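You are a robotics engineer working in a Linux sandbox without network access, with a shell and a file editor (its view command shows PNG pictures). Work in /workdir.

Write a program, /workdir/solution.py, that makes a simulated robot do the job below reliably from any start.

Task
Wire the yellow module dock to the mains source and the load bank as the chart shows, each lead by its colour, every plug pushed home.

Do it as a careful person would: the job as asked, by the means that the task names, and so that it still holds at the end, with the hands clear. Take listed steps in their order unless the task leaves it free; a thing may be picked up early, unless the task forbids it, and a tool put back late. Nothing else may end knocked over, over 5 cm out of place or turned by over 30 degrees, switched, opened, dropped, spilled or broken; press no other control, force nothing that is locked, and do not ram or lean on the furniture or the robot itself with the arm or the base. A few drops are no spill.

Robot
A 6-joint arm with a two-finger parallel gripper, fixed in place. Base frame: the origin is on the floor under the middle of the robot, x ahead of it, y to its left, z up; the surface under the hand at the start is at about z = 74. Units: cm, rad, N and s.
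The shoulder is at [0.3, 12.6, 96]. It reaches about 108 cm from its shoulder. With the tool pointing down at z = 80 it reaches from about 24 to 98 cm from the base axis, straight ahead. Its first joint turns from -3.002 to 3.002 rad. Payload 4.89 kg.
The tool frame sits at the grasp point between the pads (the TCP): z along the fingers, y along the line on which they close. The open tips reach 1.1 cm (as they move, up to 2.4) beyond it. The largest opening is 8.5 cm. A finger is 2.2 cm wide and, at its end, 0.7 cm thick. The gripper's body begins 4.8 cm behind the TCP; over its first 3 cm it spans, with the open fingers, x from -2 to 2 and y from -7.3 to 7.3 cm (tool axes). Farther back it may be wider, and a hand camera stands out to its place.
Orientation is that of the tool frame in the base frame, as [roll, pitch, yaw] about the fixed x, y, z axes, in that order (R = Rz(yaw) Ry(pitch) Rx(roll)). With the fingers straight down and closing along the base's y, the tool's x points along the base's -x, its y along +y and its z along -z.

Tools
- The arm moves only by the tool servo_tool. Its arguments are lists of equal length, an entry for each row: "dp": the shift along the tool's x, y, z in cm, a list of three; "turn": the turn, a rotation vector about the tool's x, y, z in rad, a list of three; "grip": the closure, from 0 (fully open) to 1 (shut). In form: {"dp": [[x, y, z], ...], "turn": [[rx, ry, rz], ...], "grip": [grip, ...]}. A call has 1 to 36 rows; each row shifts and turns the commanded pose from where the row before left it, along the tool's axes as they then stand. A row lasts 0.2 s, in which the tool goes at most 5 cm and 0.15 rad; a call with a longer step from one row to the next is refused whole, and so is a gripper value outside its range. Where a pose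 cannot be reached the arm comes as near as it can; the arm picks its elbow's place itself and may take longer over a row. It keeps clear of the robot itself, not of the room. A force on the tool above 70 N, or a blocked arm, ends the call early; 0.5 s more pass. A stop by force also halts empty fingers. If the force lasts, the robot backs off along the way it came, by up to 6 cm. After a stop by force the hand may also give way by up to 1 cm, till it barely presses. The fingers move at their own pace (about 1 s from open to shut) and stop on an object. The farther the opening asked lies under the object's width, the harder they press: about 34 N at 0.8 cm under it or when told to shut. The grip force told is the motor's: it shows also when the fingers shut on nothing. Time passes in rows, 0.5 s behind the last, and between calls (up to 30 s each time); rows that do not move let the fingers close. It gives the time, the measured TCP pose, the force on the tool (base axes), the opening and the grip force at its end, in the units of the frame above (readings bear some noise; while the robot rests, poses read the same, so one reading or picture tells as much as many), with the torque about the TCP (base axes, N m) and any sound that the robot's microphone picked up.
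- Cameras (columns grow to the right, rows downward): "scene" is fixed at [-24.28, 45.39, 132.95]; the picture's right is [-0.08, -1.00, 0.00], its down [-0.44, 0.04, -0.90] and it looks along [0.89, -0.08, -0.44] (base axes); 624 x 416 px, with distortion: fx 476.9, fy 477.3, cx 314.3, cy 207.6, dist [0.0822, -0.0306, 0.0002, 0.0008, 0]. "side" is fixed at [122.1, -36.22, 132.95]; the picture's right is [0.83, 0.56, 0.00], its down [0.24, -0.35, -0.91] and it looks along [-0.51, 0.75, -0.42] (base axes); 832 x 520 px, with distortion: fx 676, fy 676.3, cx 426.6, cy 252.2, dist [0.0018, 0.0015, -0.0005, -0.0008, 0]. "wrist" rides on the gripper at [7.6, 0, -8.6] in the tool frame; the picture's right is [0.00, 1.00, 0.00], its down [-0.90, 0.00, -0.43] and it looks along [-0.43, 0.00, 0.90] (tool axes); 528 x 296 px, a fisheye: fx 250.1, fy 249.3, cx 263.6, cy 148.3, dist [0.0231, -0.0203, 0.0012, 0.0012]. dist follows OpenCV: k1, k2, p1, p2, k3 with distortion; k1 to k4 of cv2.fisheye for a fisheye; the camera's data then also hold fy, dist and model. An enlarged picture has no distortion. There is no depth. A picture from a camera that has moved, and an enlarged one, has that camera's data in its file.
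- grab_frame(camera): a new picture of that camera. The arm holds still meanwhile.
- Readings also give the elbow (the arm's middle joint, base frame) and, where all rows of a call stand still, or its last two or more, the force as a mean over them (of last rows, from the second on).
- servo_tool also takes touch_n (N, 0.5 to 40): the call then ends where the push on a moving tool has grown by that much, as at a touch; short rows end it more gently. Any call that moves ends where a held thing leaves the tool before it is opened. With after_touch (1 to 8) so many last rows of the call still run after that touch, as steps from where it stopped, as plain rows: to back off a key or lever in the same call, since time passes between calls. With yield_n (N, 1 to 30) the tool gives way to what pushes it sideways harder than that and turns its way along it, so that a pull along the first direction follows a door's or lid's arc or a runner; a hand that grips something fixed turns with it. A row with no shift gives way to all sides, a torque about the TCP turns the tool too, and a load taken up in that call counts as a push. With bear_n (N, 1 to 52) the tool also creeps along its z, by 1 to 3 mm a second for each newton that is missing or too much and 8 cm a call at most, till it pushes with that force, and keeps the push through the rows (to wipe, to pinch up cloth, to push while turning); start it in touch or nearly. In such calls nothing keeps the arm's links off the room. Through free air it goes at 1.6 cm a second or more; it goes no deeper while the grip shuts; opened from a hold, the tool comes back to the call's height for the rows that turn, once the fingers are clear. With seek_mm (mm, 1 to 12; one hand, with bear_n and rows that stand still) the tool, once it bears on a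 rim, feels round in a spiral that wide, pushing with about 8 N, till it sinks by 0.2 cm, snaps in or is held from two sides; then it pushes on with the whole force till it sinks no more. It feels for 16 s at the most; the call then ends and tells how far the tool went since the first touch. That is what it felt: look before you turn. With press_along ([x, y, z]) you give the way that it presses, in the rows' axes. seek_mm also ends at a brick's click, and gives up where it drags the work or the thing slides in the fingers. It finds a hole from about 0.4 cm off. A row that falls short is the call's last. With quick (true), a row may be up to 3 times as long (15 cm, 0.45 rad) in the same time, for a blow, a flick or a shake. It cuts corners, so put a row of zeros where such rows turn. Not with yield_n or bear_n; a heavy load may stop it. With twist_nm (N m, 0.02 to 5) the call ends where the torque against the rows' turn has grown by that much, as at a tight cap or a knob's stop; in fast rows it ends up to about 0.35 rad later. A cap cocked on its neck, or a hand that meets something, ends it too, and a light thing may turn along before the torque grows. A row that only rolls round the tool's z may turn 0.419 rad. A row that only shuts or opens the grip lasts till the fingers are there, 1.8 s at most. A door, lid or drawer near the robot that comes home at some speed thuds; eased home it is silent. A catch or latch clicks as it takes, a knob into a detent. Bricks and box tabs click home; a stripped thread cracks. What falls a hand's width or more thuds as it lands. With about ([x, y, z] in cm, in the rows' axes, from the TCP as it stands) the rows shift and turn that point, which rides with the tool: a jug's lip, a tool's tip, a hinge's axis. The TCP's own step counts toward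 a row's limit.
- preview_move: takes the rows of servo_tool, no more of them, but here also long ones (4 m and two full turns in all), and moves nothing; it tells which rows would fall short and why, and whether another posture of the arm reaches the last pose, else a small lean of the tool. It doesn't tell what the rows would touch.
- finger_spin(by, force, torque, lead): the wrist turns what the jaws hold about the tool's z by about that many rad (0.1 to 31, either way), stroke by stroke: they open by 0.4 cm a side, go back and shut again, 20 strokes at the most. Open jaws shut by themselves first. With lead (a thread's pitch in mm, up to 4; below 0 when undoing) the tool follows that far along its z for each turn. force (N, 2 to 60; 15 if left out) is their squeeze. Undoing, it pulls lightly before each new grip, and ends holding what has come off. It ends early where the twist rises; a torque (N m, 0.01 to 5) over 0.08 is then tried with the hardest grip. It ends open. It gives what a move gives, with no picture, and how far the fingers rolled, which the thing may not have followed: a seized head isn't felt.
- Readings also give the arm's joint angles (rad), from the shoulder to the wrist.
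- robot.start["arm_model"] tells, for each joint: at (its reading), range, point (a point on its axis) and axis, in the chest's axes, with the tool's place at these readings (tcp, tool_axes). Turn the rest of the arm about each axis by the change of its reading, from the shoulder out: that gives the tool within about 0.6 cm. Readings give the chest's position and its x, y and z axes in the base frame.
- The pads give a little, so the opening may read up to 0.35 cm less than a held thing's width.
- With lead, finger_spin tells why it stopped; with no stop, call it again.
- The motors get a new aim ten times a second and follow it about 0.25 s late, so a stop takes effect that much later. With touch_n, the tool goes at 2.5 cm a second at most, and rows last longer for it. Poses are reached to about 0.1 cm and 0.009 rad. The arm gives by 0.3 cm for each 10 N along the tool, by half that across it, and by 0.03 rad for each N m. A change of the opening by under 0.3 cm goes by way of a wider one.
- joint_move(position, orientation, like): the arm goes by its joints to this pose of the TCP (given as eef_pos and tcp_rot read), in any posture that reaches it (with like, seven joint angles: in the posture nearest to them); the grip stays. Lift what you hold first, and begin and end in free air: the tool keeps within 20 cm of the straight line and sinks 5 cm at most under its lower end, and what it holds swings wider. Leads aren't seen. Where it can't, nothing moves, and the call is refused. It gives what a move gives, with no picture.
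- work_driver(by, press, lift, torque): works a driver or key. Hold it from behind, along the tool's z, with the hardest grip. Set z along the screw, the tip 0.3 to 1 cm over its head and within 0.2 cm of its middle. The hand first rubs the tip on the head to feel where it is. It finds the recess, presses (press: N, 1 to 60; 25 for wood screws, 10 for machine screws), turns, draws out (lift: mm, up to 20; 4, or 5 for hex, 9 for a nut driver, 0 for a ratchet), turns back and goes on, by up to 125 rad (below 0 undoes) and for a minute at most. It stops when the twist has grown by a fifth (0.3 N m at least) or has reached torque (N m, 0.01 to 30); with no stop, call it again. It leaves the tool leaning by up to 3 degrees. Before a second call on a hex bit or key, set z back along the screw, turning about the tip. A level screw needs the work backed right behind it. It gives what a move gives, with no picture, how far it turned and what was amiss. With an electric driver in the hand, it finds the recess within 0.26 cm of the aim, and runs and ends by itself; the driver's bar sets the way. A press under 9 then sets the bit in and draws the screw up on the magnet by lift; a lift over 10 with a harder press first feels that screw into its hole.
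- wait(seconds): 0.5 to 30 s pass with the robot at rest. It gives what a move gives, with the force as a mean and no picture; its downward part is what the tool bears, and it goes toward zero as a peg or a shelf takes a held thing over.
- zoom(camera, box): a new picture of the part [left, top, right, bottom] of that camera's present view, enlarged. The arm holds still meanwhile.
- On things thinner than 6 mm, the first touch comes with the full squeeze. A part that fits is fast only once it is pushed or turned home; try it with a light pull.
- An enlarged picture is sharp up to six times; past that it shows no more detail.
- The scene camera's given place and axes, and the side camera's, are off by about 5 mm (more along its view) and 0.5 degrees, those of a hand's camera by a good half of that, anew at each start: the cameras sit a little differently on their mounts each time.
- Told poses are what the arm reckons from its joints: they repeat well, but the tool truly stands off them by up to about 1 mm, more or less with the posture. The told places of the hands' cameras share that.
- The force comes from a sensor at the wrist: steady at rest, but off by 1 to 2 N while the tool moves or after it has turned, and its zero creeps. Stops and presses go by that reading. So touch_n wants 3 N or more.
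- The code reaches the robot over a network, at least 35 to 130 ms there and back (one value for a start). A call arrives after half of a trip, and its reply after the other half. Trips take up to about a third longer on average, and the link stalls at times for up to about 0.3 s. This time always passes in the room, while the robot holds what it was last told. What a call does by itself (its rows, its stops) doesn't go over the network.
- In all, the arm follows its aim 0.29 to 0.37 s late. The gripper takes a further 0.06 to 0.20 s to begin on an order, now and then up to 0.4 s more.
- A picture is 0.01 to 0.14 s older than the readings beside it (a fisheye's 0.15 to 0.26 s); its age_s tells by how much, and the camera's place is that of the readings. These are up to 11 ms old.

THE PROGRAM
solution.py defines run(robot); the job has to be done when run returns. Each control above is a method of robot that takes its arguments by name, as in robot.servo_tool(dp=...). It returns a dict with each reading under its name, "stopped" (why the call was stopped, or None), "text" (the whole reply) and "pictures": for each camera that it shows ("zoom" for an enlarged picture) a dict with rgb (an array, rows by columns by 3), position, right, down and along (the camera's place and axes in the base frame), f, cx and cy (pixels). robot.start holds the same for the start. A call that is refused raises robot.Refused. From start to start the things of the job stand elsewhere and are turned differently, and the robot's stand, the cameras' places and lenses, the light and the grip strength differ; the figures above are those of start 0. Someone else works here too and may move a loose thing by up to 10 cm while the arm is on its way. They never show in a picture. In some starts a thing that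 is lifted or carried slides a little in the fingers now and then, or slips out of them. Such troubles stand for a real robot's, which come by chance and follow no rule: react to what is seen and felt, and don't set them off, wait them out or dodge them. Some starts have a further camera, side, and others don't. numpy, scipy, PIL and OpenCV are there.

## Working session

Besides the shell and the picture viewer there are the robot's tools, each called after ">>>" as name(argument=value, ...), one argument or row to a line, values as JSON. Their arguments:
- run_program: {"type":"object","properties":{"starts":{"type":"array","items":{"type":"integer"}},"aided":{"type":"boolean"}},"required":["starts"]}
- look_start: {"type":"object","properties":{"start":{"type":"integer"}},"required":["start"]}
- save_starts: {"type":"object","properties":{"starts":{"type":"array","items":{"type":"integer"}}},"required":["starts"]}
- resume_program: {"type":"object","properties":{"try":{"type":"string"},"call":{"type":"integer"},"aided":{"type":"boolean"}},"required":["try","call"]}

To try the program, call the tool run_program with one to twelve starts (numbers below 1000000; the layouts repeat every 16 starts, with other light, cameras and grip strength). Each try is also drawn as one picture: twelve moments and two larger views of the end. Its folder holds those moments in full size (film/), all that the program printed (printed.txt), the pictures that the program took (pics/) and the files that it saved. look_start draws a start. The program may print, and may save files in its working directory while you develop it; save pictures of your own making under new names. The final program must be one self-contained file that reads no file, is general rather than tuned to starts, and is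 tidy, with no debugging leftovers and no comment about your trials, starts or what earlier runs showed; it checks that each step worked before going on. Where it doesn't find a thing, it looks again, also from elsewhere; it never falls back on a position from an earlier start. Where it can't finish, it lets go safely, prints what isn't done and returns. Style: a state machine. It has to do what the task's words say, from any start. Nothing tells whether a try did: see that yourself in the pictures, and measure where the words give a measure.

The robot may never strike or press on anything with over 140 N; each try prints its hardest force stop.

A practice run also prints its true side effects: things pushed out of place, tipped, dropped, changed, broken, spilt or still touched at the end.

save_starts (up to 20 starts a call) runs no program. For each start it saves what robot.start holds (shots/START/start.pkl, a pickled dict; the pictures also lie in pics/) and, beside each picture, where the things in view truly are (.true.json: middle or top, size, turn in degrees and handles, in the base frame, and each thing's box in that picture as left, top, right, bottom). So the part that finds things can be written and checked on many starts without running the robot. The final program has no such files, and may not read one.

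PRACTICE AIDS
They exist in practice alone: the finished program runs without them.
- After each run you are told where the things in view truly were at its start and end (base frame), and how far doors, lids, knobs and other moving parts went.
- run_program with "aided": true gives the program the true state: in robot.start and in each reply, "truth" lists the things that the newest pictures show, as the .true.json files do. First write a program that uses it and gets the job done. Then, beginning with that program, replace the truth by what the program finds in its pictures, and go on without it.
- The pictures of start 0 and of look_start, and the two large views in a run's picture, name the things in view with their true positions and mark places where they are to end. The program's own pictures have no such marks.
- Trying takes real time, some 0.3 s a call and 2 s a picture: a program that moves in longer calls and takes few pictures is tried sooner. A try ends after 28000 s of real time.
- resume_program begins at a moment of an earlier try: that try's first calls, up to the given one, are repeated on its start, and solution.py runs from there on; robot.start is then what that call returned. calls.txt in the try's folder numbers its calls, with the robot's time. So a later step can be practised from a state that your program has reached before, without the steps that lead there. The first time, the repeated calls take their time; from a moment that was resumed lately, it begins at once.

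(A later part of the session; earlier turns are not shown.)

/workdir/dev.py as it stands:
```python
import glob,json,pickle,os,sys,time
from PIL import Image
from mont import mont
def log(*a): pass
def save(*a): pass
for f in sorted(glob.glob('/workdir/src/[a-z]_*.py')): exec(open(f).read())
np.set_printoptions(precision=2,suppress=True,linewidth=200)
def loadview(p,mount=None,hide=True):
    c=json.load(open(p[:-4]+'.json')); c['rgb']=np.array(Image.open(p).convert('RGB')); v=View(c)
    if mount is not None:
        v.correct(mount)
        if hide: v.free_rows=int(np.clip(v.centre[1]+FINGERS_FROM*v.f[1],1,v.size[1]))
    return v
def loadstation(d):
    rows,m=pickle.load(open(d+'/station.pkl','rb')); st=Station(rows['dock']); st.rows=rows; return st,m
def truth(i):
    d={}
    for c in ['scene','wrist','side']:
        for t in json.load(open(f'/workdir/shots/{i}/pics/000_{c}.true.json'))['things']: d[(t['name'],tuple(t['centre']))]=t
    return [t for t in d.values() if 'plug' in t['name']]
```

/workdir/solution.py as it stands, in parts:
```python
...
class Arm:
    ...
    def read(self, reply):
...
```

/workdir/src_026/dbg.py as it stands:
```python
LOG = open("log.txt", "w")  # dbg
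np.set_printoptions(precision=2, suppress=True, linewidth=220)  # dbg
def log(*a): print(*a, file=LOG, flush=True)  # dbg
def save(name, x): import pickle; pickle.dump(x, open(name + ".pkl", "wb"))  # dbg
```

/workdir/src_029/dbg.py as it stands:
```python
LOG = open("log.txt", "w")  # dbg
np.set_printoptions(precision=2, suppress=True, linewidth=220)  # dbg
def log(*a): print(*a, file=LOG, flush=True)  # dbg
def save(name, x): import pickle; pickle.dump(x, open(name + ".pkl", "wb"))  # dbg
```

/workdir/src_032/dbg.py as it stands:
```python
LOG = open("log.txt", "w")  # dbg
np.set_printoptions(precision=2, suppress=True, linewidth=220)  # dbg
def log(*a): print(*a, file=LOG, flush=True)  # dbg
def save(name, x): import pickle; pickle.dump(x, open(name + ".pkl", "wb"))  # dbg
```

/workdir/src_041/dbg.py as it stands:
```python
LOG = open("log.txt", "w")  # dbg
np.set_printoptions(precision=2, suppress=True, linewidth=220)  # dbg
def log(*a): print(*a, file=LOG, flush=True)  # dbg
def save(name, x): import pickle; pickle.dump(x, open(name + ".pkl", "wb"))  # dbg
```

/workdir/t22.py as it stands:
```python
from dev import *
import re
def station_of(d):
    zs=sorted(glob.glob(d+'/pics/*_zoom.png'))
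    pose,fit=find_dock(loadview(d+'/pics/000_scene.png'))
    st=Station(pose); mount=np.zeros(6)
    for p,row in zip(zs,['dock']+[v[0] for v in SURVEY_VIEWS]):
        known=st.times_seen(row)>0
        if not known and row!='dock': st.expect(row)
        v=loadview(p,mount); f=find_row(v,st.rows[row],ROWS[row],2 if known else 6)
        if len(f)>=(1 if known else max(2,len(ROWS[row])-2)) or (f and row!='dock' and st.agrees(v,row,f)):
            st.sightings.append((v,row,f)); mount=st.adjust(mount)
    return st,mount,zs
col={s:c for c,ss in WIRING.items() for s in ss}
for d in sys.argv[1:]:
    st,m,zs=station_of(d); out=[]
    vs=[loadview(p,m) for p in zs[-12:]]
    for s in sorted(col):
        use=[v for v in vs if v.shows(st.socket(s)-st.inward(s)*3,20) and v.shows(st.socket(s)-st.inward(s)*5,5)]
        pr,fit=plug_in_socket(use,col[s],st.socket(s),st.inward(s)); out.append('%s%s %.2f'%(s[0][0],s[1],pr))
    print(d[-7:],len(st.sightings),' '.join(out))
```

>>> run_program(
  starts=[72,73,74,75,76,77,78,79,80,81,82,83],
)

```text
start 72: the program ran to its end; ended at 1028 s after 421 calls; force stops 0; side effects: none; picture: runs/041_start72/film.png
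truly, at the start (base frame, cm): yellow power lead middle [47.5, 70.5, 74.5]; yellow test plug middle [55.5, 56.9, 74.7], turned -160.0 degrees; yellow test plug middle [59.5, 58.5, 74.8], turned 4.0 degrees; green power lead middle [29.4, 54.9, 74.3]; green test plug middle [40.1, 41.9, 74.7], turned -133.0 degrees; green test plug middle [43.0, 45.1, 74.7], turned -134.0 degrees; red power lead middle [45.3, 61.8, 74.3]; red test plug middle [50.9, 46.0, 74.7], turned -155.0 degrees; red test plug middle [54.8, 47.9, 74.7], turned 28.0 degrees; brown power lead middle [82.0, 30.4, 74.3]; brown test plug middle [71.0, 40.6, 74.7], turned -116.0 degrees; brown test plug middle [72.9, 44.5, 74.7], turned -119.0 degrees; blue power lead middle [69.0, 17.5, 74.3]; blue test plug middle [60.4, 31.9, 74.7], turned 24.0 degrees; blue test plug middle [64.3, 33.6, 74.7], turned 24.0 degrees
truly, at the end (base frame, cm): yellow power lead middle [38.7, 63.1, 80.6]; yellow test plug middle [37.4, 80.5, 81.8], turned 135.0 degrees; yellow test plug middle [56.3, 61.7, 86.4], turned -44.0 degrees; green power lead middle [40.8, 57.5, 80.5]; green test plug middle [60.2, 57.8, 86.4], turned -45.0 degrees; green test plug middle [41.3, 76.6, 81.8], turned 136.0 degrees; red power lead middle [44.4, 56.4, 80.3]; red test plug middle [64.1, 53.9, 86.4], turned 132.0 degrees; red test plug middle [45.2, 72.8, 81.8], turned -45.0 degrees; brown power lead middle [72.8, 31.5, 80.6]; brown test plug middle [89.4, 28.6, 81.8], turned -44.0 degrees; brown test plug middle [69.6, 48.4, 86.4], turned -45.0 degrees; blue power lead middle [68.4, 28.0, 79.8]; blue test plug middle [73.5, 44.5, 86.4], turned 135.0 degrees; blue test plug middle [85.5, 32.5, 81.8], turned 135.0 degrees
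All ten plugs are home.

start 73: the program ran to its end; ended at 900 s after 362 calls; force stops 0; side effects: none; picture: runs/041_start73/film.png
truly, at the start (base frame, cm): yellow power lead middle [45.9, 44.2, 74.3]; yellow test plug middle [55.7, 30.5, 74.7], turned -137.0 degrees; yellow test plug middle [58.8, 33.4, 74.7], turned 45.0 degrees; green power lead middle [40.2, 30.1, 74.3]; green test plug middle [50.2, 16.6, 74.7], turned -136.0 degrees; green test plug middle [53.3, 19.6, 74.7], turned -137.0 degrees; red power lead middle [36.9, 41.1, 74.3]; red test plug middle [47.5, 28.0, 74.7], turned -134.0 degrees; red test plug middle [50.4, 31.1, 74.7], turned 47.0 degrees; brown power lead middle [87.6, 8.4, 74.3]; brown test plug middle [73.5, 17.6, 74.7], turned -131.0 degrees; brown test plug middle [76.4, 20.9, 74.7], turned -131.0 degrees; blue power lead middle [66.5, 6.2, 74.3]; blue test plug middle [58.5, 21.0, 74.7], turned 21.0 degrees; blue test plug middle [62.5, 22.6, 74.7], turned 21.0 degrees
truly, at the end (base frame, cm): yellow power lead middle [39.0, 42.4, 80.7]; yellow test plug middle [37.4, 59.3, 81.8], turned -45.0 degrees; yellow test plug middle [56.3, 40.4, 86.4], turned -46.0 degrees; green power lead middle [42.6, 35.7, 80.3]; green test plug middle [60.2, 36.6, 86.4], turned -45.0 degrees; green test plug middle [41.3, 55.4, 81.8], turned -46.0 degrees; red power lead middle [44.4, 32.7, 80.5]; red test plug middle [64.1, 32.7, 86.4], turned -46.0 degrees; red test plug middle [45.2, 51.5, 81.8], turned -45.0 degrees; brown power lead middle [70.6, 8.2, 81.2]; brown test plug middle [89.4, 7.4, 81.8], turned -45.0 degrees; brown test plug middle [69.6, 27.1, 86.4], turned -42.0 degrees; blue power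 lead middle [68.1, 7.6, 79.9]; blue test plug middle [73.5, 23.3, 86.4], turned -45.0 degrees; blue test plug middle [85.5, 11.2, 81.8], turned -44.0 degrees
All ten plugs are home.

start 74: the program ran to its end; ended at 885 s after 379 calls; force stops 0; side effects: none; picture: runs/041_start74/film.png
truly, at the start (base frame, cm): yellow power lead middle [49.6, 63.9, 74.4]; yellow test plug middle [61.5, 51.8, 74.7], turned 53.0 degrees; yellow test plug middle [63.6, 55.2, 74.7], turned 53.0 degrees; green power lead middle [35.7, 40.4, 71.9]; green test plug middle [50.3, 32.8, 74.7], turned -106.0 degrees; green test plug middle [51.3, 37.0, 74.7], turned -104.0 degrees; red power lead middle [45.5, 58.3, 74.3]; red test plug middle [55.0, 44.5, 74.7], turned -135.0 degrees; red test plug middle [58.2, 47.1, 74.7], turned 44.0 degrees; brown power lead middle [74.9, 21.3, 74.6]; brown test plug middle [68.0, 37.2, 74.7], turned -161.0 degrees; brown test plug middle [72.4, 37.1, 74.7], turned 27.0 degrees; blue power lead middle [71.6, 25.6, 74.6]; blue test plug middle [56.3, 30.0, 74.7], turned 70.0 degrees; blue test plug middle [55.9, 32.9, 74.7], turned 65.0 degrees
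truly, at the end (base frame, cm): yellow power lead middle [42.2, 58.9, 80.2]; yellow test plug middle [40.9, 77.0, 81.8], turned 138.0 degrees; yellow test plug middle [59.8, 58.1, 86.4], turned -45.0 degrees; green power lead middle [44.2, 53.8, 80.3]; green test plug middle [63.7, 54.2, 86.4], turned -45.0 degrees; green test plug middle [44.8, 73.1, 81.8], turned -45.0 degrees; red power lead middle [47.9, 51.8, 80.4]; red test plug middle [67.6, 50.3, 86.4], turned 121.0 degrees; red test plug middle [48.7, 69.2, 81.8], turned 135.0 degrees; brown power lead middle [73.5, 25.9, 80.5]; brown test plug middle [73.1, 44.8, 86.4], turned 133.0 degrees; brown test plug middle [92.9, 25.0, 81.8], turned -45.0 degrees; blue power lead middle [72.7, 25.2, 79.7]; blue test plug middle [77.0, 40.9, 86.4], turned -46.0 degrees; blue test plug middle [89.0, 28.9, 81.8], turned -45.0 degrees
All ten plugs are home.

start 75: the program ran to its end; ended at 1106 s after 461 calls; force stops 0; side effects: none; picture: runs/041_start75/film.png
truly, at the start (base frame, cm): yellow power lead middle [51.0, 63.5, 74.4]; yellow test plug middle [61.4, 51.1, 74.7], turned -144.0 degrees; yellow test plug middle [64.8, 53.7, 74.7], turned -144.0 degrees; green power lead middle [37.1, 43.2, 74.2]; green test plug middle [50.7, 33.2, 74.7], turned -119.0 degrees; green test plug middle [52.7, 37.0, 74.7], turned -119.0 degrees; red power lead middle [51.7, 55.2, 74.3]; red test plug middle [57.8, 39.5, 74.7], turned -153.0 degrees; red test plug middle [61.6, 41.5, 74.7], turned 29.0 degrees; brown power lead middle [84.9, 26.4, 74.3]; brown test plug middle [72.4, 34.8, 74.7], turned -108.0 degrees; brown test plug middle [73.7, 38.9, 74.7], turned -109.0 degrees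; blue power lead middle [83.1, 15.1, 74.3]; blue test plug middle [67.9, 22.3, 74.7], turned 57.0 degrees; blue test plug middle [70.3, 25.9, 74.7], turned 58.0 degrees
truly, at the end (base frame, cm): yellow power lead middle [42.3, 58.1, 81.2]; yellow test plug middle [40.9, 77.0, 81.8], turned -44.0 degrees; yellow test plug middle [59.8, 58.1, 86.4], turned 134.0 degrees; green power lead middle [44.4, 53.7, 79.9]; green test plug middle [63.7, 54.2, 86.4], turned -45.0 degrees; green test plug middle [44.8, 73.1, 81.8], turned -45.0 degrees; red power lead middle [48.1, 52.0, 80.2]; red test plug middle [67.6, 50.3, 86.4], turned -45.0 degrees; red test plug middle [48.7, 69.2, 81.8], turned -35.0 degrees; brown power lead middle [74.5, 27.0, 79.6]; brown test plug middle [92.9, 25.0, 81.8], turned 134.0 degrees; brown test plug middle [73.1, 44.8, 86.4], turned 136.0 degrees; blue power lead middle [71.7, 25.5, 78.7]; blue test plug middle [77.0, 40.9, 86.4], turned 134.0 degrees; blue test plug middle [89.0, 28.9, 81.8], turned 135.0 degrees
All ten plugs are home.

start 76: the program ran to its end; ended at 863 s after 381 calls; force stops 0; side effects: none; picture: runs/041_start76/film.png
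truly, at the start (base frame, cm): yellow power lead middle [54.1, 38.7, 74.6]; yellow test plug middle [69.1, 28.7, 74.7], turned -118.0 degrees; yellow test plug middle [69.2, 35.3, 74.7], turned 55.0 degrees; green power lead middle [34.2, 46.2, 74.3]; green test plug middle [41.9, 31.3, 74.7], turned -146.0 degrees; green test plug middle [45.5, 33.7, 74.7], turned -146.0 degrees; red power lead middle [51.4, 41.6, 74.3]; red test plug middle [58.5, 25.8, 74.7], turned -144.0 degrees; red test plug middle [61.8, 29.3, 74.8], turned -85.0 degrees; brown power lead middle [79.2, 4.4, 74.3]; brown test plug middle [70.4, 18.7, 74.7], turned -156.0 degrees; brown test plug middle [74.3, 20.5, 74.7], turned -156.0 degrees; blue power lead middle [66.5, 0.7, 74.3]; blue test plug middle [56.2, 14.1, 74.7], turned 30.0 degrees; blue test plug middle [60.0, 16.2, 74.7], turned 30.0 degrees
truly, at the end (base frame, cm): yellow power lead middle [47.6, 44.3, 79.2]; yellow test plug middle [44.5, 59.3, 81.8], turned 136.0 degrees; yellow test plug middle [63.3, 40.4, 86.4], turned 135.0 degrees; green power lead middle [47.8, 36.0, 79.7]; green test plug middle [67.3, 36.5, 86.4], turned -46.0 degrees; green test plug middle [48.4, 55.4, 81.8], turned -46.0 degrees; red power lead middle [50.8, 36.4, 80.2]; red test plug middle [71.1, 32.7, 86.4], turned -40.0 degrees; red test plug middle [52.2, 51.5, 81.8], turned -46.0 degrees; brown power lead middle [77.4, 7.9, 80.6]; brown test plug middle [76.7, 27.2, 86.4], turned -45.0 degrees; brown test plug middle [96.4, 7.4, 81.8], turned 134.0 degrees; blue power lead middle [75.8, 6.6, 80.1]; blue test plug middle [80.5, 23.3, 86.4], turned -45.0 degrees; blue test plug middle [92.6, 11.2, 81.8], turned -46.0 degrees
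All ten plugs are home.
Times that a lead slipped out of the fingers: 1

start 77: the program ran to its end; ended at 921 s after 412 calls; force stops 0; side effects: none; picture: runs/041_start77/film.png
truly, at the start (base frame, cm): yellow power lead middle [59.8, 54.8, 74.3]; yellow test plug middle [68.5, 40.5, 74.7], turned -142.0 degrees; yellow test plug middle [71.9, 43.1, 74.7], turned 41.0 degrees; green power lead middle [40.9, 40.7, 74.3]; green test plug middle [53.8, 30.0, 74.7], turned -122.0 degrees; green test plug middle [56.1, 33.6, 74.7], turned -122.0 degrees; red power lead middle [52.3, 50.2, 74.3]; red test plug middle [61.3, 36.0, 74.7], turned -141.0 degrees; red test plug middle [64.7, 38.8, 74.7], turned 40.0 degrees; brown power lead middle [82.5, 10.2, 74.4]; brown test plug middle [78.5, 26.4, 74.7], turned -172.0 degrees; brown test plug middle [82.9, 27.1, 74.7], turned -173.0 degrees; blue power lead middle [74.0, 12.6, 74.4]; blue test plug middle [60.9, 23.3, 74.7], turned -135.0 degrees; blue test plug middle [64.1, 26.1, 74.7], turned -135.0 degrees
truly, at the end (base frame, cm): yellow power lead middle [48.7, 52.6, 80.8]; yellow test plug middle [48.0, 69.9, 81.8], turned 134.0 degrees; yellow test plug middle [66.9, 51.1, 86.4], turned -44.0 degrees; green power lead middle [53.4, 47.2, 81.1]; green test plug middle [70.8, 47.2, 86.4], turned 135.0 degrees; green test plug middle [51.9, 66.0, 81.8], turned 136.0 degrees; red power lead middle [56.0, 44.1, 81.3]; red test plug middle [74.7, 43.3, 86.4], turned 135.0 degrees; red test plug middle [55.8, 62.1, 81.8], turned 136.0 degrees; brown power lead middle [82.2, 18.0, 80.3]; brown test plug middle [80.2, 37.7, 86.4], turned -45.0 degrees; brown test plug middle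 [100.0, 18.0, 81.8], turned -46.0 degrees; blue power lead middle [81.7, 18.9, 79.0]; blue test plug middle [84.1, 33.9, 86.4], turned 137.0 degrees; blue test plug middle [96.1, 21.9, 81.8], turned -47.0 degrees
All ten plugs are home.

start 78: the program ran to its end; ended at 780 s after 355 calls; force stops 0; side effects: none; picture: runs/041_start78/film.png
truly, at the start (base frame, cm): yellow power lead middle [42.6, 50.9, 74.3]; yellow test plug middle [58.6, 45.6, 74.7], turned -101.0 degrees; yellow test plug middle [59.4, 49.9, 74.7], turned 83.0 degrees; green power lead middle [26.9, 49.4, 74.3]; green test plug middle [39.4, 38.2, 74.7], turned -125.0 degrees; green test plug middle [41.8, 41.7, 74.7], turned -125.0 degrees; red power lead middle [32.5, 64.4, 74.3]; red test plug middle [42.3, 50.5, 74.8], turned -77.0 degrees; red test plug middle [45.8, 54.1, 74.8], turned 69.0 degrees; brown power lead middle [80.2, 23.1, 74.3]; brown test plug middle [67.5, 31.0, 74.7], turned -104.0 degrees; brown test plug middle [68.6, 35.1, 74.7], turned -105.0 degrees; blue power lead middle [68.5, 16.0, 74.3]; blue test plug middle [54.8, 25.7, 74.7], turned 47.0 degrees; blue test plug middle [57.7, 28.9, 74.7], turned 48.0 degrees
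truly, at the end (base frame, cm): yellow power lead middle [35.8, 58.0, 79.6]; yellow test plug middle [33.9, 77.0, 81.8], turned -46.0 degrees; yellow test plug middle [52.7, 58.1, 86.4], turned 135.0 degrees; green power lead middle [37.2, 53.5, 80.7]; green test plug middle [56.6, 54.2, 86.4], turned -45.0 degrees; green test plug middle [37.8, 73.1, 81.8], turned -43.0 degrees; red power lead middle [40.2, 50.9, 79.8]; red test plug middle [60.5, 50.4, 86.4], turned -46.0 degrees; red test plug middle [41.7, 69.2, 81.8], turned -51.0 degrees; brown power lead middle [69.0, 27.8, 81.0]; brown test plug middle [85.8, 25.0, 81.8], turned 137.0 degrees; brown test plug middle [66.0, 44.8, 86.4], turned -44.0 degrees; blue power lead middle [65.7, 24.1, 80.4]; blue test plug middle [69.9, 40.9, 86.4], turned -44.0 degrees; blue test plug middle [81.9, 28.9, 81.8], turned -54.0 degrees
All ten plugs are home.

start 79: the program ran to its end; ended at 1122 s after 469 calls; force stops 0; side effects: none; picture: runs/041_start79/film.png
truly, at the start (base frame, cm): yellow power lead middle [45.2, 52.2, 74.3]; yellow test plug middle [59.6, 43.6, 74.7], turned -114.0 degrees; yellow test plug middle [61.4, 47.5, 74.7], turned 69.0 degrees; green power lead middle [33.3, 39.7, 74.1]; green test plug middle [46.8, 29.7, 74.7], turned -118.0 degrees; green test plug middle [48.9, 33.5, 74.7], turned -118.0 degrees; red power lead middle [50.9, 41.1, 74.3]; red test plug middle [62.8, 29.3, 74.7], turned -128.0 degrees; red test plug middle [65.5, 32.7, 74.7], turned 53.0 degrees; brown power lead middle [91.2, 10.2, 74.6]; brown test plug middle [80.4, 23.2, 74.8], turned -127.0 degrees; brown test plug middle [84.0, 25.2, 74.7], turned 34.0 degrees; blue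 power lead middle [84.6, 13.6, 74.3]; blue test plug middle [68.1, 16.3, 74.7], turned 75.0 degrees; blue test plug middle [69.1, 20.5, 74.7], turned 73.0 degrees
truly, at the end (base frame, cm): yellow power lead middle [44.0, 47.6, 80.8]; yellow test plug middle [63.3, 47.5, 86.4], turned -43.0 degrees; yellow test plug middle [44.5, 66.4, 81.8], turned 137.0 degrees; green power lead middle [48.4, 43.2, 81.0]; green test plug middle [67.2, 43.6, 86.3], turned -45.0 degrees; green test plug middle [48.4, 62.5, 81.8], turned 135.0 degrees; red power lead middle [51.0, 41.1, 80.7]; red test plug middle [71.1, 39.7, 86.4], turned 133.0 degrees; red test plug middle [52.2, 58.6, 81.8], turned -106.0 degrees; brown power lead middle [79.1, 14.8, 80.7]; brown test plug middle [76.7, 34.2, 86.4], turned -44.0 degrees; brown test plug middle [96.4, 14.4, 81.8], turned -45.0 degrees; blue power lead middle [77.9, 18.3, 79.9]; blue test plug middle [80.5, 30.3, 86.4], turned -42.0 degrees; blue test plug middle [92.6, 18.3, 81.8], turned 175.0 degrees
All ten plugs are home.

start 80: the program ran to its end; ended at 904 s after 396 calls; force stops 0; side effects: none; picture: runs/041_start80/film.png
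truly, at the start (base frame, cm): yellow power lead middle [42.4, 56.1, 74.3]; yellow test plug middle [52.5, 42.9, 74.7], turned -131.0 degrees; yellow test plug middle [55.6, 46.2, 74.7], turned -121.0 degrees; green power lead middle [35.2, 38.4, 74.3]; green test plug middle [43.9, 24.0, 74.7], turned -143.0 degrees; green test plug middle [47.3, 26.7, 74.7], turned -142.0 degrees; red power lead middle [39.0, 41.5, 74.7]; red test plug middle [49.9, 29.4, 74.7], turned -143.0 degrees; red test plug middle [53.7, 33.3, 74.7], turned -119.0 degrees; brown power lead middle [77.7, 15.7, 74.3]; brown test plug middle [63.7, 25.2, 74.7], turned -133.0 degrees; brown test plug middle [66.6, 28.1, 74.7], turned -132.0 degrees; blue power lead middle [76.3, 11.5, 74.5]; blue test plug middle [60.3, 15.8, 74.7], turned 67.0 degrees; blue test plug middle [61.3, 19.5, 74.7], turned 63.0 degrees
truly, at the end (base frame, cm): yellow power lead middle [39.1, 48.7, 79.8]; yellow test plug middle [37.4, 66.4, 81.8], turned -45.0 degrees; yellow test plug middle [56.3, 47.5, 86.4], turned -45.0 degrees; green power lead middle [41.8, 43.4, 79.8]; green test plug middle [60.2, 43.6, 86.4], turned -44.0 degrees; green test plug middle [41.3, 62.5, 81.8], turned -41.0 degrees; red power lead middle [46.7, 41.1, 80.5]; red test plug middle [64.0, 39.7, 86.4], turned 134.0 degrees; red test plug middle [45.2, 58.6, 81.8], turned 127.0 degrees; brown power lead middle [72.8, 15.4, 80.3]; brown test plug middle [69.6, 34.2, 86.4], turned 136.0 degrees; brown test plug middle [89.4, 14.4, 81.8], turned 138.0 degrees; blue power lead middle [69.3, 13.6, 80.2]; blue test plug middle [73.5, 30.3, 86.4], turned -44.0 degrees; blue test plug middle [85.5, 18.3, 81.8], turned -48.0 degrees
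All ten plugs are home.
Times that a lead slipped out of the fingers: 1

start 81: the program ran to its end; ended at 960 s after 415 calls; force stops 0; side effects: none; picture: runs/041_start81/film.png
truly, at the start (base frame, cm): yellow power lead middle [43.6, 61.1, 74.3]; yellow test plug middle [49.3, 45.4, 74.7], turned -154.0 degrees; yellow test plug middle [53.2, 47.2, 74.7], turned 28.0 degrees; green power lead middle [31.6, 50.6, 74.3]; green test plug middle [36.0, 34.4, 74.7], turned -158.0 degrees; green test plug middle [39.9, 36.1, 74.7], turned -158.0 degrees; red power lead middle [43.3, 49.1, 74.4]; red test plug middle [52.5, 35.1, 74.7], turned -135.0 degrees; red test plug middle [55.5, 38.2, 74.7], turned 46.0 degrees; brown power lead middle [68.5, 17.1, 74.7]; brown test plug middle [63.6, 33.2, 74.7], turned -168.0 degrees; brown test plug middle [67.9, 33.8, 74.7], turned -168.0 degrees; blue power lead middle [60.7, 18.7, 74.4]; blue test plug middle [44.9, 24.3, 74.7], turned -116.0 degrees; blue test plug middle [46.8, 28.2, 74.7], turned -116.0 degrees
truly, at the end (base frame, cm): yellow power lead middle [34.7, 51.9, 80.8]; yellow test plug middle [33.9, 69.9, 81.8], turned 132.0 degrees; yellow test plug middle [52.7, 51.1, 86.4], turned -44.0 degrees; green power lead middle [37.4, 46.7, 80.1]; green test plug middle [56.6, 47.2, 86.4], turned -44.0 degrees; green test plug middle [37.8, 66.0, 81.8], turned 132.0 degrees; red power lead middle [40.2, 47.7, 80.3]; red test plug middle [60.5, 43.3, 86.4], turned -45.0 degrees; red test plug middle [41.6, 62.1, 81.8], turned -44.0 degrees; brown power lead middle [67.4, 20.0, 79.5]; brown test plug middle [85.8, 18.0, 81.8], turned 134.0 degrees; brown test plug middle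 [66.0, 37.8, 86.4], turned 135.0 degrees; blue power lead middle [66.6, 21.0, 79.4]; blue test plug middle [69.9, 33.9, 86.4], turned 132.0 degrees; blue test plug middle [81.9, 21.9, 81.8], turned 136.0 degrees
All ten plugs are home.
Times that a lead slipped out of the fingers: 1

start 82: the program ran to its end; ended at 852 s after 373 calls; force stops 0; side effects: none; picture: runs/041_start82/film.png
truly, at the start (base frame, cm): yellow power lead middle [41.1, 60.0, 74.5]; yellow test plug middle [54.3, 49.9, 74.7], turned -120.0 degrees; yellow test plug middle [56.7, 53.4, 74.7], turned -121.0 degrees; green power lead middle [29.5, 59.8, 74.4]; green test plug middle [35.9, 43.2, 74.7], turned -156.0 degrees; green test plug middle [37.9, 46.8, 74.7], turned -157.0 degrees; red power lead middle [51.7, 56.2, 74.5]; red test plug middle [59.6, 41.9, 74.7], turned -147.0 degrees; red test plug middle [63.2, 44.3, 74.7], turned 33.0 degrees; brown power lead middle [76.1, 15.3, 74.3]; brown test plug middle [68.0, 30.0, 74.7], turned -159.0 degrees; brown test plug middle [72.0, 31.5, 74.7], turned -159.0 degrees; blue power lead middle [68.1, 23.5, 74.5]; blue test plug middle [55.6, 32.5, 74.7], turned 67.0 degrees; blue test plug middle [57.3, 36.5, 74.7], turned -114.0 degrees
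truly, at the end (base frame, cm): yellow power lead middle [39.4, 57.2, 79.5]; yellow test plug middle [37.4, 73.5, 81.8], turned -45.0 degrees; yellow test plug middle [56.3, 54.6, 86.4], turned -45.0 degrees; green power lead middle [40.9, 50.5, 79.0]; green test plug middle [60.2, 50.7, 86.4], turned 136.0 degrees; green test plug middle [41.3, 69.6, 81.8], turned -45.0 degrees; red power lead middle [46.5, 48.7, 80.2]; red test plug middle [45.2, 65.7, 81.8], turned 135.0 degrees; red test plug middle [64.1, 46.8, 86.4], turned -46.0 degrees; brown power lead middle [70.2, 21.8, 80.4]; brown test plug middle [69.6, 41.3, 86.4], turned -44.0 degrees; brown test plug middle [89.4, 21.5, 81.8], turned -58.0 degrees; blue power lead middle [68.7, 22.2, 80.4]; blue test plug middle [73.5, 37.4, 86.4], turned -46.0 degrees; blue test plug middle [85.5, 25.4, 81.8], turned 159.0 degrees
All ten plugs are home.

start 83: the program ran to its end; ended at 817 s after 361 calls; force stops 0; side effects: none; picture: runs/041_start83/film.png
truly, at the start (base frame, cm): yellow power lead middle [55.4, 52.6, 74.3]; yellow test plug middle [66.6, 40.1, 74.7], turned -131.0 degrees; yellow test plug middle [69.5, 43.4, 74.7], turned 52.0 degrees; green power lead middle [41.4, 53.6, 74.3]; green test plug middle [46.9, 37.7, 74.7], turned -154.0 degrees; green test plug middle [50.7, 39.6, 74.7], turned -154.0 degrees; red power lead middle [44.8, 40.0, 74.5]; red test plug middle [59.3, 31.9, 74.7], turned -107.0 degrees; red test plug middle [60.5, 36.0, 74.7], turned 74.0 degrees; brown power lead middle [82.0, 17.0, 74.5]; brown test plug middle [73.1, 31.1, 74.7], turned 23.0 degrees; brown test plug middle [76.5, 32.9, 74.7], turned 28.0 degrees; blue power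 lead middle [82.7, 17.4, 74.5]; blue test plug middle [66.2, 19.5, 74.7], turned 72.0 degrees; blue test plug middle [67.0, 23.5, 74.8], turned 66.0 degrees
truly, at the end (base frame, cm): yellow power lead middle [46.2, 55.7, 79.9]; yellow test plug middle [44.5, 73.5, 81.8], turned -45.0 degrees; yellow test plug middle [63.4, 54.6, 86.4], turned -45.0 degrees; green power lead middle [49.3, 51.0, 79.9]; green test plug middle [67.2, 50.7, 86.4], turned 135.0 degrees; green test plug middle [48.4, 69.6, 81.8], turned 131.0 degrees; red power lead middle [51.5, 46.2, 79.4]; red test plug middle [71.1, 46.8, 86.4], turned -46.0 degrees; red test plug middle [52.3, 65.7, 81.8], turned -70.0 degrees; brown power lead middle [79.3, 21.9, 80.4]; brown test plug middle [76.7, 41.3, 86.4], turned -45.0 degrees; brown test plug middle [96.4, 21.5, 81.8], turned -45.0 degrees; blue power lead middle [76.3, 21.8, 79.9]; blue test plug middle [80.5, 37.4, 86.4], turned -45.0 degrees; blue test plug middle [92.6, 25.4, 81.8], turned -46.0 degrees
All ten plugs are home.
```

```bash
cd /workdir; cmp solution.py runs/041_start72/solution.py && echo same; cat > t26.py <<'E'
import numpy as np
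# true ends: yellow s,d; green s,d; red s,d; brown d,l; blue d,l
T={72:"37.4 80.5 56.3 61.7 41.3 76.6 60.2 57.8 45.2 72.8 64.1 53.9 69.6 48.4 89.4 28.6 73.5 44.5 85.5 32.5",
73:"37.4 59.3 56.3 40.4 41.3 55.4 60.2 36.6 45.2 51.5 64.1 32.7 69.6 27.1 89.4 7.4 73.5 23.3 85.5 11.2",
74:"40.9 77.0 59.8 58.1 44.8 73.1 63.7 54.2 48.7 69.2 67.6 50.3 73.1 44.8 92.9 25.0 77.0 40.9 89.0 28.9",
75:"40.9 77.0 59.8 58.1 44.8 73.1 63.7 54.2 48.7 69.2 67.6 50.3 73.1 44.8 92.9 25.0 77.0 40.9 89.0 28.9",
76:"44.5 59.3 63.3 40.4 48.4 55.4 67.3 36.5 52.2 51.5 71.1 32.7 76.7 27.2 96.4 7.4 80.5 23.3 92.6 11.2",
77:"48.0 69.9 66.9 51.1 51.9 66.0 70.8 47.2 55.8 62.1 74.7 43.3 80.2 37.7 100.0 18.0 84.1 33.9 96.1 21.9",
78:"33.9 77.0 52.7 58.1 37.8 73.1 56.6 54.2 41.7 69.2 60.5 50.4 66.0 44.8 85.8 25.0 69.9 40.9 81.9 28.9",
79:"44.5 66.4 63.3 47.5 48.4 62.5 67.2 43.6 52.2 58.6 71.1 39.7 76.7 34.2 96.4 14.4 80.5 30.3 92.6 18.3",
80:"37.4 66.4 56.3 47.5 41.3 62.5 60.2 43.6 45.2 58.6 64.0 39.7 69.6 34.2 89.4 14.4 73.5 30.3 85.5 18.3",
81:"33.9 69.9 52.7 51.1 37.8 66.0 56.6 47.2 41.6 62.1 60.5 43.3 66.0 37.8 85.8 18.0 69.9 33.9 81.9 21.9",
82:"37.4 73.5 56.3 54.6 41.3 69.6 60.2 50.7 45.2 65.7 64.1 46.8 69.6 41.3 89.4 21.5 73.5 37.4 85.5 25.4",
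83:"44.5 73.5 63.4 54.6 48.4 69.6 67.2 50.7 52.3 65.7 71.1 46.8 76.7 41.3 96.4 21.5 80.5 37.4 92.6 25.4"}
want=np.array([-38.8,-12.15,-33.3,-6.65,-27.8,-1.15,6.65,34.65,12.15,29.15])
for s,t in T.items():
    p=np.array(t.split(),float).reshape(-1,2); depth=p.sum(1)/2**.5; along=(p[:,0]-p[:,1])/2**.5-want
    print(s,'depth spread %.2f'%np.ptp(depth),'off its chart socket %.2f'%np.abs(along-np.median(along)).max())
E
python3 t26.py; python3 t22.py runs/041_start{72,73,74,75,76,77,78,79,80,81,82,83}
python3 - <<'E'
import glob
from PIL import Image
for d in sorted(glob.glob('/workdir/runs/041_start*')):
    k=''.join('z' if 'zoom' in l else 's' for l in open(d+'/calls.txt'))
    import re; print(d[-2:],[len(x)//2 for x in re.findall(r'(?:sz){10,}',k[60:])],end='; ')
m=Image.new('RGB',(1600,900))
for i,d in enumerate(sorted(glob.glob('/workdir/runs/041_start*'))):
    im=Image.open(sorted(glob.glob(d+'/film/*.png'))[-1]).convert('RGB'); w,h=im.size
    m.paste(im.crop((0,0,int(w*.88),h)).resize((400,300)),((i%4)*400,(i//4)*300))
m.save('/workdir/pics/ends_041.png')
E
```

```text
same
72 depth spread 0.07 off its chart socket 0.06
73 depth spread 0.07 off its chart socket 0.06
74 depth spread 0.00 off its chart socket 0.08
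75 depth spread 0.00 off its chart socket 0.08
76 depth spread 0.14 off its chart socket 0.09
77 depth spread 0.07 off its chart socket 0.07
78 depth spread 0.07 off its chart socket 0.05
79 depth spread 0.07 off its chart socket 0.07
80 depth spread 0.07 off its chart socket 0.08
81 depth spread 0.07 off its chart socket 0.06
82 depth spread 0.00 off its chart socket 0.08
83 depth spread 0.07 off its chart socket 0.06
start72 8 d+ 0.03 d- 0.04 dU 0.07 dV 0.04 dW 0.07 l+ 0.06 l- 0.07 sU 0.05 sV 0.06 sW 0.04
start73 8 d+ 0.09 d- 0.11 dU 0.04 dV 0.01 dW 0.08 l+ -0.01 l- 0.02 sU 0.08 sV 0.10 sW 0.08
start74 8 d+ 0.06 d- 0.08 dU 0.02 dV 0.01 dW 0.04 l+ 0.00 l- 0.03 sU 0.06 sV 0.05 sW 0.05
start75 8 d+ 0.04 d- 0.06 dU 0.06 dV 0.06 dW 0.05 l+ 0.05 l- 0.05 sU 0.06 sV 0.07 sW 0.04
start76 8 d+ 0.06 d- 0.06 dU 0.10 dV 0.07 dW 0.07 l+ 0.02 l- 0.03 sU 0.05 sV 0.05 sW 0.09
start77 8 d+ 0.03 d- 0.02 dU 0.06 dV 0.04 dW 0.03 l+ 0.01 l- 0.02 sU 0.02 sV 0.03 sW 0.02
start78 8 d+ 0.05 d- 0.07 dU 0.01 dV -0.00 dW -0.02 l+ 0.03 l- 0.02 sU 0.03 sV 0.03 sW 0.02
start79 8 d+ 0.04 d- 0.05 dU 0.09 dV 0.10 dW 0.11 l+ 0.03 l- 0.02 sU 0.09 sV 0.08 sW 0.09
start80 8 d+ 0.07 d- 0.05 dU 0.05 dV 0.05 dW 0.04 l+ 0.05 l- 0.04 sU 0.07 sV 0.07 sW 0.08
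start81 8 d+ 0.03 d- 0.05 dU 0.08 dV 0.05 dW 0.04 l+ 0.02 l- 0.03 sU 0.04 sV 0.02 sW 0.04
start82 8 d+ 0.04 d- 0.08 dU 0.04 dV 0.04 dW 0.09 l+ 0.05 l- 0.08 sU 0.07 sV 0.06 sW 0.06
start83 8 d+ 0.09 d- 0.08 dU 0.09 dV 0.04 dW 0.04 l+ 0.04 l- 0.04 sU 0.07 sV 0.05 sW 0.07
72 [12]; 73 [12]; 74 [12]; 75 [12]; 76 [12]; 77 [18, 11]; 78 [12]; 79 [12, 12]; 80 [12]; 81 [12]; 82 [12]; 83 [11]; 
```

View /workdir/pics/ends_041.png

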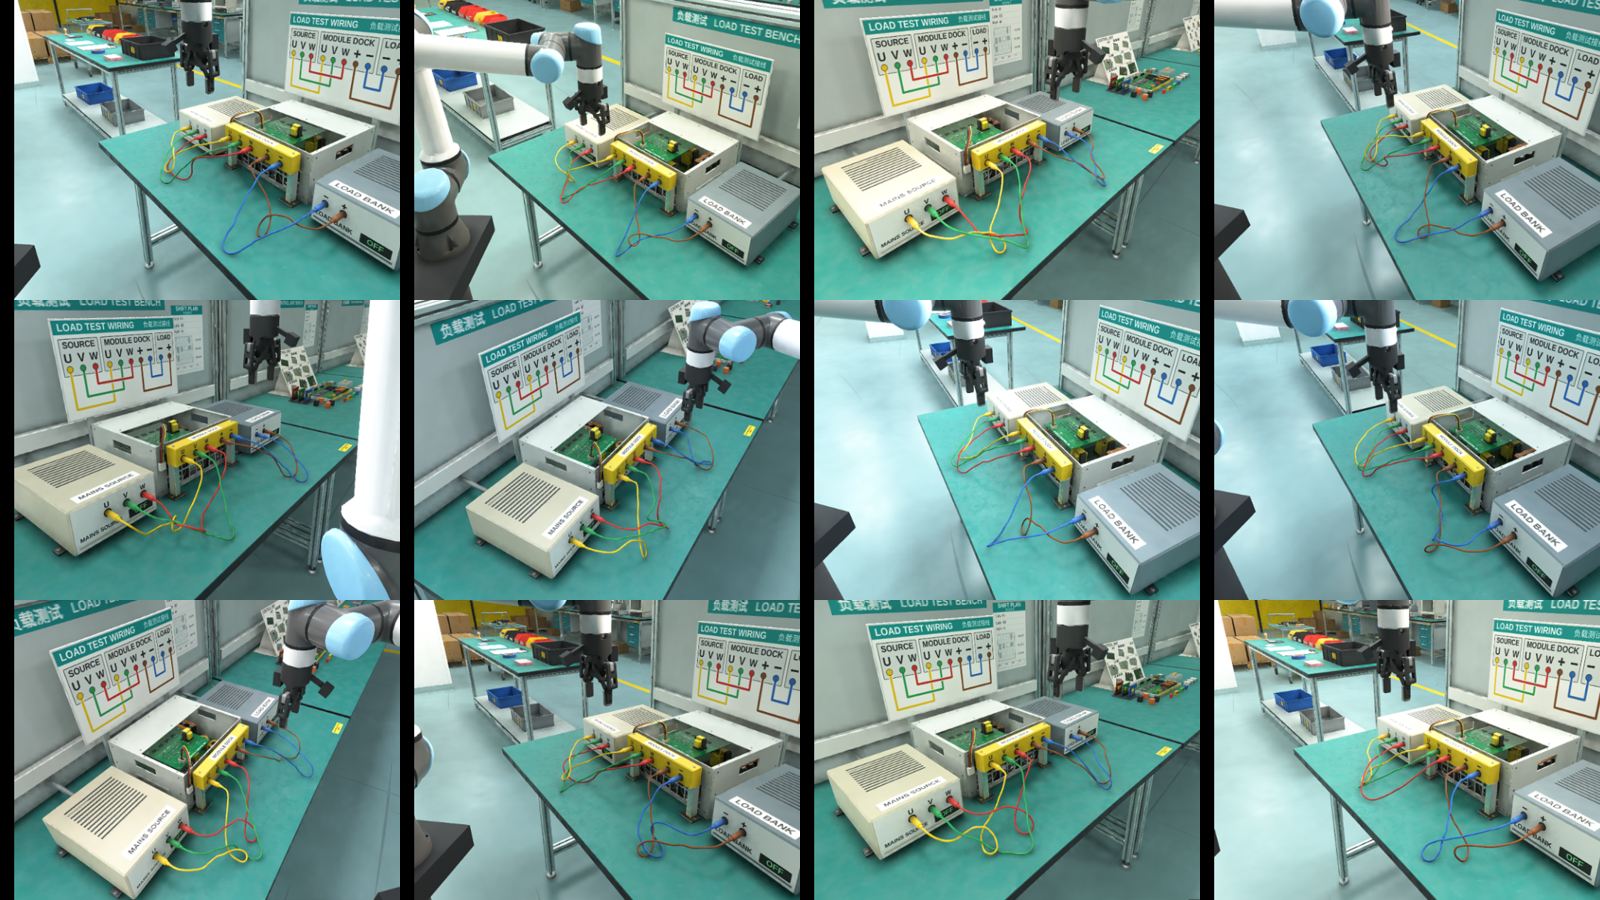

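```bash
cd /workdir && cmp solution.py runs/041_start83/solution.py && echo "identical to the tried file"; grep -n -i "dbg\|pickle\|truth\|\blog(\|\bopen(\|/workdir\|start [0-9]" solution.py; grep -n "^import\|^from\|print(" solution.py | cut -c1-140; python3 - <<'E'
import ast,re
s=open('/workdir/solution.py').read(); t=ast.parse(s)
names=[n.name for n in ast.walk(t) if isinstance(n,(ast.FunctionDef,ast.ClassDef))]+[x.id for n in t.body if isinstance(n,ast.Assign) for g in n.targets for x in ast.walk(g) if isinstance(x,ast.Name)]
print('unused:',[n for n in names if len(re.findall(r'\b'+n+r'\b',s))<2 and not n.startswith(('on_','__'))])
E
```

```text
identical to the tried file
7:from collections import Counter, namedtuple
8:from enum import Enum, auto
10:import cv2
11:import numpy as np
12:from scipy.optimize import least_squares
13:from scipy.spatial import cKDTree
14:from scipy.spatial.transform import Rotation
1088:            print("Not done:", "; ".join([str(trouble)] + self.faults()) + ".")
1584:            print("Not done: the yellow dock was not found, so no lead is wired.")
1587:        print("Not done: " + "; ".join(self.faults()) + "." if self.faults() else "All ten plugs are home.")
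1589:            print("Times that a lead slipped out of the fingers:", self.arm.slips)
unused: []
```

```bash
cd /workdir && ls -la solution.py solution_final_b.py && cmp solution.py solution_final_b.py && echo identical && python3 -c "import ast;ast.parse(open('solution.py').read());print('parses')" && wc -l solution.py && grep -n "cKDTree\|open(\|imwrite\|pickle\|truth\|np.save\|np.load" solution.py; sed -n 1,40p solution.py; ls -d */ | head -80
```

```text
-rw-r--r-- 1 agent agent 85123 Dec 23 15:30 solution.py
-rw-r--r-- 1 agent agent 85123 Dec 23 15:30 solution_final_b.py
identical
parses
1593 solution.py
13:from scipy.spatial import cKDTree
"""Wires the yellow module dock to the mains source and the load bank.

The state machine (Job) measures the sockets with the wrist camera, then for each of the ten plugs
finds it by its colour, takes it across its body, sees how it lies in the fingers, feels its pin
into the socket, pushes it home and checks that it is. Lengths are in cm, angles in rad.
"""
from collections import Counter, namedtuple
from enum import Enum, auto

import cv2
import numpy as np
from scipy.optimize import least_squares
from scipy.spatial import cKDTree
from scipy.spatial.transform import Rotation

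UP = np.array([0.0, 0.0, 1.0])


# ---------------------------------------------------------------- geometry

def unit(v):
    return v / np.linalg.norm(v, axis=-1, keepdims=True)


def wrap(angle):
    return (angle + np.pi) % (2 * np.pi) - np.pi


def direction(heading, pitch=0.0):
    heading, pitch = np.broadcast_arrays(heading, pitch)
    return np.stack([np.cos(heading) * np.cos(pitch), np.sin(heading) * np.cos(pitch), np.sin(pitch)], -1)


def bearing(v):
    return np.arctan2(v[1], v[0])


def rotvec(v):
    return Rotation.from_rotvec(v).as_matrix()

pics/
runs/
shots/
src/
src_012/
src_015/
src_026/
src_029/
src_032/
src_041/
start0/
```

```bash
cd /workdir && (python3 -m pyflakes solution.py 2>&1 | head); python3 - <<'E'
import ast,re,collections
src=open('solution.py').read()
t=ast.parse(src)
names=collections.Counter()
for n in ast.walk(t):
    if isinstance(n,ast.Name) and isinstance(n.ctx,ast.Load): names[n.id]+=1
    if isinstance(n,ast.Attribute) and isinstance(n.ctx,ast.Load): names[n.attr]+=1
for n in ast.walk(t):
    if isinstance(n,(ast.FunctionDef,ast.ClassDef)) and not names[n.name] and not n.name.startswith('__'): print('def unused',n.name,n.lineno)
    if isinstance(n,(ast.Import,ast.ImportFrom)):
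        for a in n.names:
            if not names[(a.asname or a.name).split('.')[0]]: print('import unused',a.name,n.lineno)
    if isinstance(n,ast.Name) and isinstance(n.ctx,ast.Store) and not names[n.id] and n.id!='_': print('stored unused',n.id,n.lineno)
    if isinstance(n,ast.Attribute) and isinstance(n.ctx,ast.Store) and not names[n.attr]: print('attr unused',n.attr,n.lineno)
for f in ast.walk(t):
    if isinstance(f,ast.FunctionDef):
        loads={n.id for n in ast.walk(f) if isinstance(n,ast.Name) and isinstance(n.ctx,ast.Load)}
        for n in ast.walk(f):
            if isinstance(n,ast.Name) and isinstance(n.ctx,ast.Store) and n.id not in loads and n.id!='_': print('local unused',f.name,n.id,n.lineno)
        for a in f.args.args:
            if a.arg not in loads and a.arg!='self': print('arg unused',f.name,a.arg,f.lineno)
E
ls src; grep -rn cKDTree src; ls *.sh *.py | head -60; grep -n "print(" solution.py; ls runs | tail -15
```

```text
python3.13: No module named pyflakes
import unused cKDTree 13
def unused on_survey 1191
def unused on_choose 1246
def unused on_inspect 1282
def unused on_trace 1300
def unused on_grasp 1334
def unused on_haul 1371
def unused on_set_down 1387
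def unused on_carry 1444
def unused on_enter 1473
def unused on_push 1497
def unused on_regrip 1523
def unused on_check 1564
arg unused awkward roll 961
arg unused awkward shift 961
arg unused awkward overlap 961
a_geom.py
b_arm.py
c_station.py
d_plugs.py
dbg.py
e_plan.py
f_job.py
src/a_geom.py:13:from scipy.spatial import cKDTree
build.py
cyc.py
dev.py
ed.py
lib0.py
lib1.py
mkres.py
mont.py
ovw.py
seg.py
solution.py
solution_dbg_032.py
solution_final_a.py
solution_final_b.py
summ.py
t1.py
t10.py
t11.py
t12.py
t13.py
t14.py
t15.py
t16.py
t17.py
t18.py
t19.py
t20.py
t21.py
t22.py
t23.py
t24.py
t25.py
t26.py
t2lib.py
t3.py
t4.py
t5.py
t6.py
t7.py
t8.py
t9.py
x1.py
x2.py
x3.py
x4.py
x5.py
xlib.py
1088:            print("Not done:", "; ".join([str(trouble)] + self.faults()) + ".")
1584:            print("Not done: the yellow dock was not found, so no lead is wired.")
1587:        print("Not done: " + "; ".join(self.faults()) + "." if self.faults() else "All ten plugs are home.")
1589:            print("Times that a lead slipped out of the fingers:", self.arm.slips)
040_start50
040_start66
040_start71
041_start72
041_start73
041_start74
041_start75
041_start76
041_start77
041_start78
041_start79
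041_start80
041_start81
041_start82
041_start83ls: cannot access '*.sh': No such file or directory
```

```bash
cd /workdir && cat build.py; sed -n 950,975p solution.py; grep -n "awkward" solution.py; sed -n 1060,1100p solution.py
```

```text
import glob,sys
final='final' in sys.argv
src=[open(f).read() for f in sorted(glob.glob('/workdir/src/[a-z]_*.py'))]
src.insert(1,open('/workdir/src/dbg.py').read())
s=''.join(src)
for a in sys.argv[1:]:
    if a.endswith('.py'): s+=open(a).read()
if final: s=''.join(l for l in s.splitlines(True) if not l.rstrip().endswith('# dbg'))
compile(s,'solution.py','exec')
open('/workdir/solution.py','w').write(s); print(len(s.splitlines()),'lines')


def cable_grasps(room, colour, cost, origin, facings):
    """Pinches on a lead's cable, by which its plug can be towed.

    cost tells which places are better; a facing of -1 has the camera on the side away from the origin.
    """
    for piece in cable_pieces(room.cloud[colour], room.station.bench, cost):
        piece = piece._replace(axis=piece.axis * np.copysign(1, piece.axis @ (piece.middle - origin)))
        others = room.balls[np.linalg.norm(np.cross((room.balls[:, :3] - piece.middle) * [1, 1, 0.4], piece.axis), axis=1) > 0.6]
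        for facing, turn in combinations(facings, [0.0, -0.7, 0.7]):
            def awkward(roll, lean, shift, overlap):
                return SHIFTING_COST + 0.8 + lean ** 2 + 0.1 * cost(piece.middle) + 0.8 * turn ** 2

            yield from grasps_across(piece, room, "cable", facing, turn, 2.2, 0.3, [0.0], np.linspace(-0.45, 0.6, 8), [0.0], awkward, others)


def best_in_reach(grasps, kinematics):
    return next((grasp for grasp in sorted(grasps, key=lambda grasp: grasp.cost)[:80] if kinematics.reaches(grasp.position, grasp.angles)), None)


def plan_grasp(plug, colour, room, kinematics):
    """The least awkward grasp in reach; each further family is tried only if it may be better."""
    def astray(points):
        offsets = points - plug.middle + plug.axis * (BODY / 2 + 2)
        return np.linalg.norm(offsets, axis=-1) + 3 * np.linalg.norm(np.cross(offsets, plug.axis), axis=-1)
717:# A way to take hold: the TCP's position, the tool's angles, the opening, how awkward it is, what is
887:def grasps_across(part, room, kind, facing, turn, opening, radius, rolls, leans, shifts, awkward, balls=None):
891:    awkward gives the cost from roll, lean, shift along the part and the pads' reach past its axis.
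900:    cost = awkward(roll, lean, shift, 0.5 - sink + 0.6 * np.abs(np.tan(lean))) + room.repeats(positions, axes)
917:        def awkward(roll, lean, shift, overlap):
922:                                 [0.0, 0.1, 0.2, 0.3, 0.4], [-0.1, -0.5, -1.0, -1.4], awkward)
930:            def awkward(roll, lean, shift, overlap):
935:                                     np.linspace(-0.45, 0.6, 8), shifts, awkward)
961:            def awkward(roll, lean, shift, overlap):
964:            yield from grasps_across(piece, room, "cable", facing, turn, 2.2, 0.3, [0.0], np.linspace(-0.45, 0.6, 8), [0.0], awkward, others)
972:    """The least awkward grasp in reach; each further family is tried only if it may be better."""
    CHECK = auto()      # look at all the sockets once more
    FINISH = auto()


class Job:
    def __init__(self, robot):
        self.robot, self.arm = robot, Arm(robot)
        self.station = None
        self.fitted = {}                # socket -> colour of the plug in it
        self.proud = {}                 # socket -> how far its plug stands out
        self.to_push = []               # the sockets whose plugs the last check found wanting
        self.tries, self.misses, self.pushes, self.asides = Counter(), Counter(), Counter(), Counter()
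        self.traced = Counter()         # (lead, plugs fitted by then) -> how often its cable was sought
        self.failed = []                # grasps not to be repeated
        self.make_room_for = None       # the socket out of whose way the chosen plug is to be laid
        self.moved = None               # the lead that was last taken hold of
        self.checks, self.roll = 0, 0.0
        self.colour = self.socket = self.plug = self.grasp = self.held = self.room = None
        self.overview, self.found = [], []

    def run(self):
        state = State.SURVEY
        try:
            while state is not State.FINISH:
                state = getattr(self, "on_" + state.name.lower())()
            self.on_finish()
        except (Caught, self.robot.Refused) as trouble:
            self.arm.release(LOOSE)
            print("Not done:", "; ".join([str(trouble)] + self.faults()) + ".")

    # ------------------------------------------------------------ moving and looking

    def travel(self, position, angles, opening=None):
        """Go somewhere over the top of everything on the bench; tells whether nothing was in the way."""
        arm, height = self.arm, BENCH_ABOUT + TRAVEL_HEIGHT
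        if arm.wary:
            self.come_free()
        up, over = np.r_[arm.aim[:2], max(arm.aim[2], height)], np.r_[position[:2], max(position[2], height)]
        above = [(arm.kinematics.in_reach(*pose), pose[1]) for pose in [(up, arm.angles), (over, angles)]]
        if not arm.follow(above + [(position, angles)], opening=opening) and not arm.stopped and arm.position[2] > height - 2:
            arm.swing(above[1][0] + UP * 6, angles)
```

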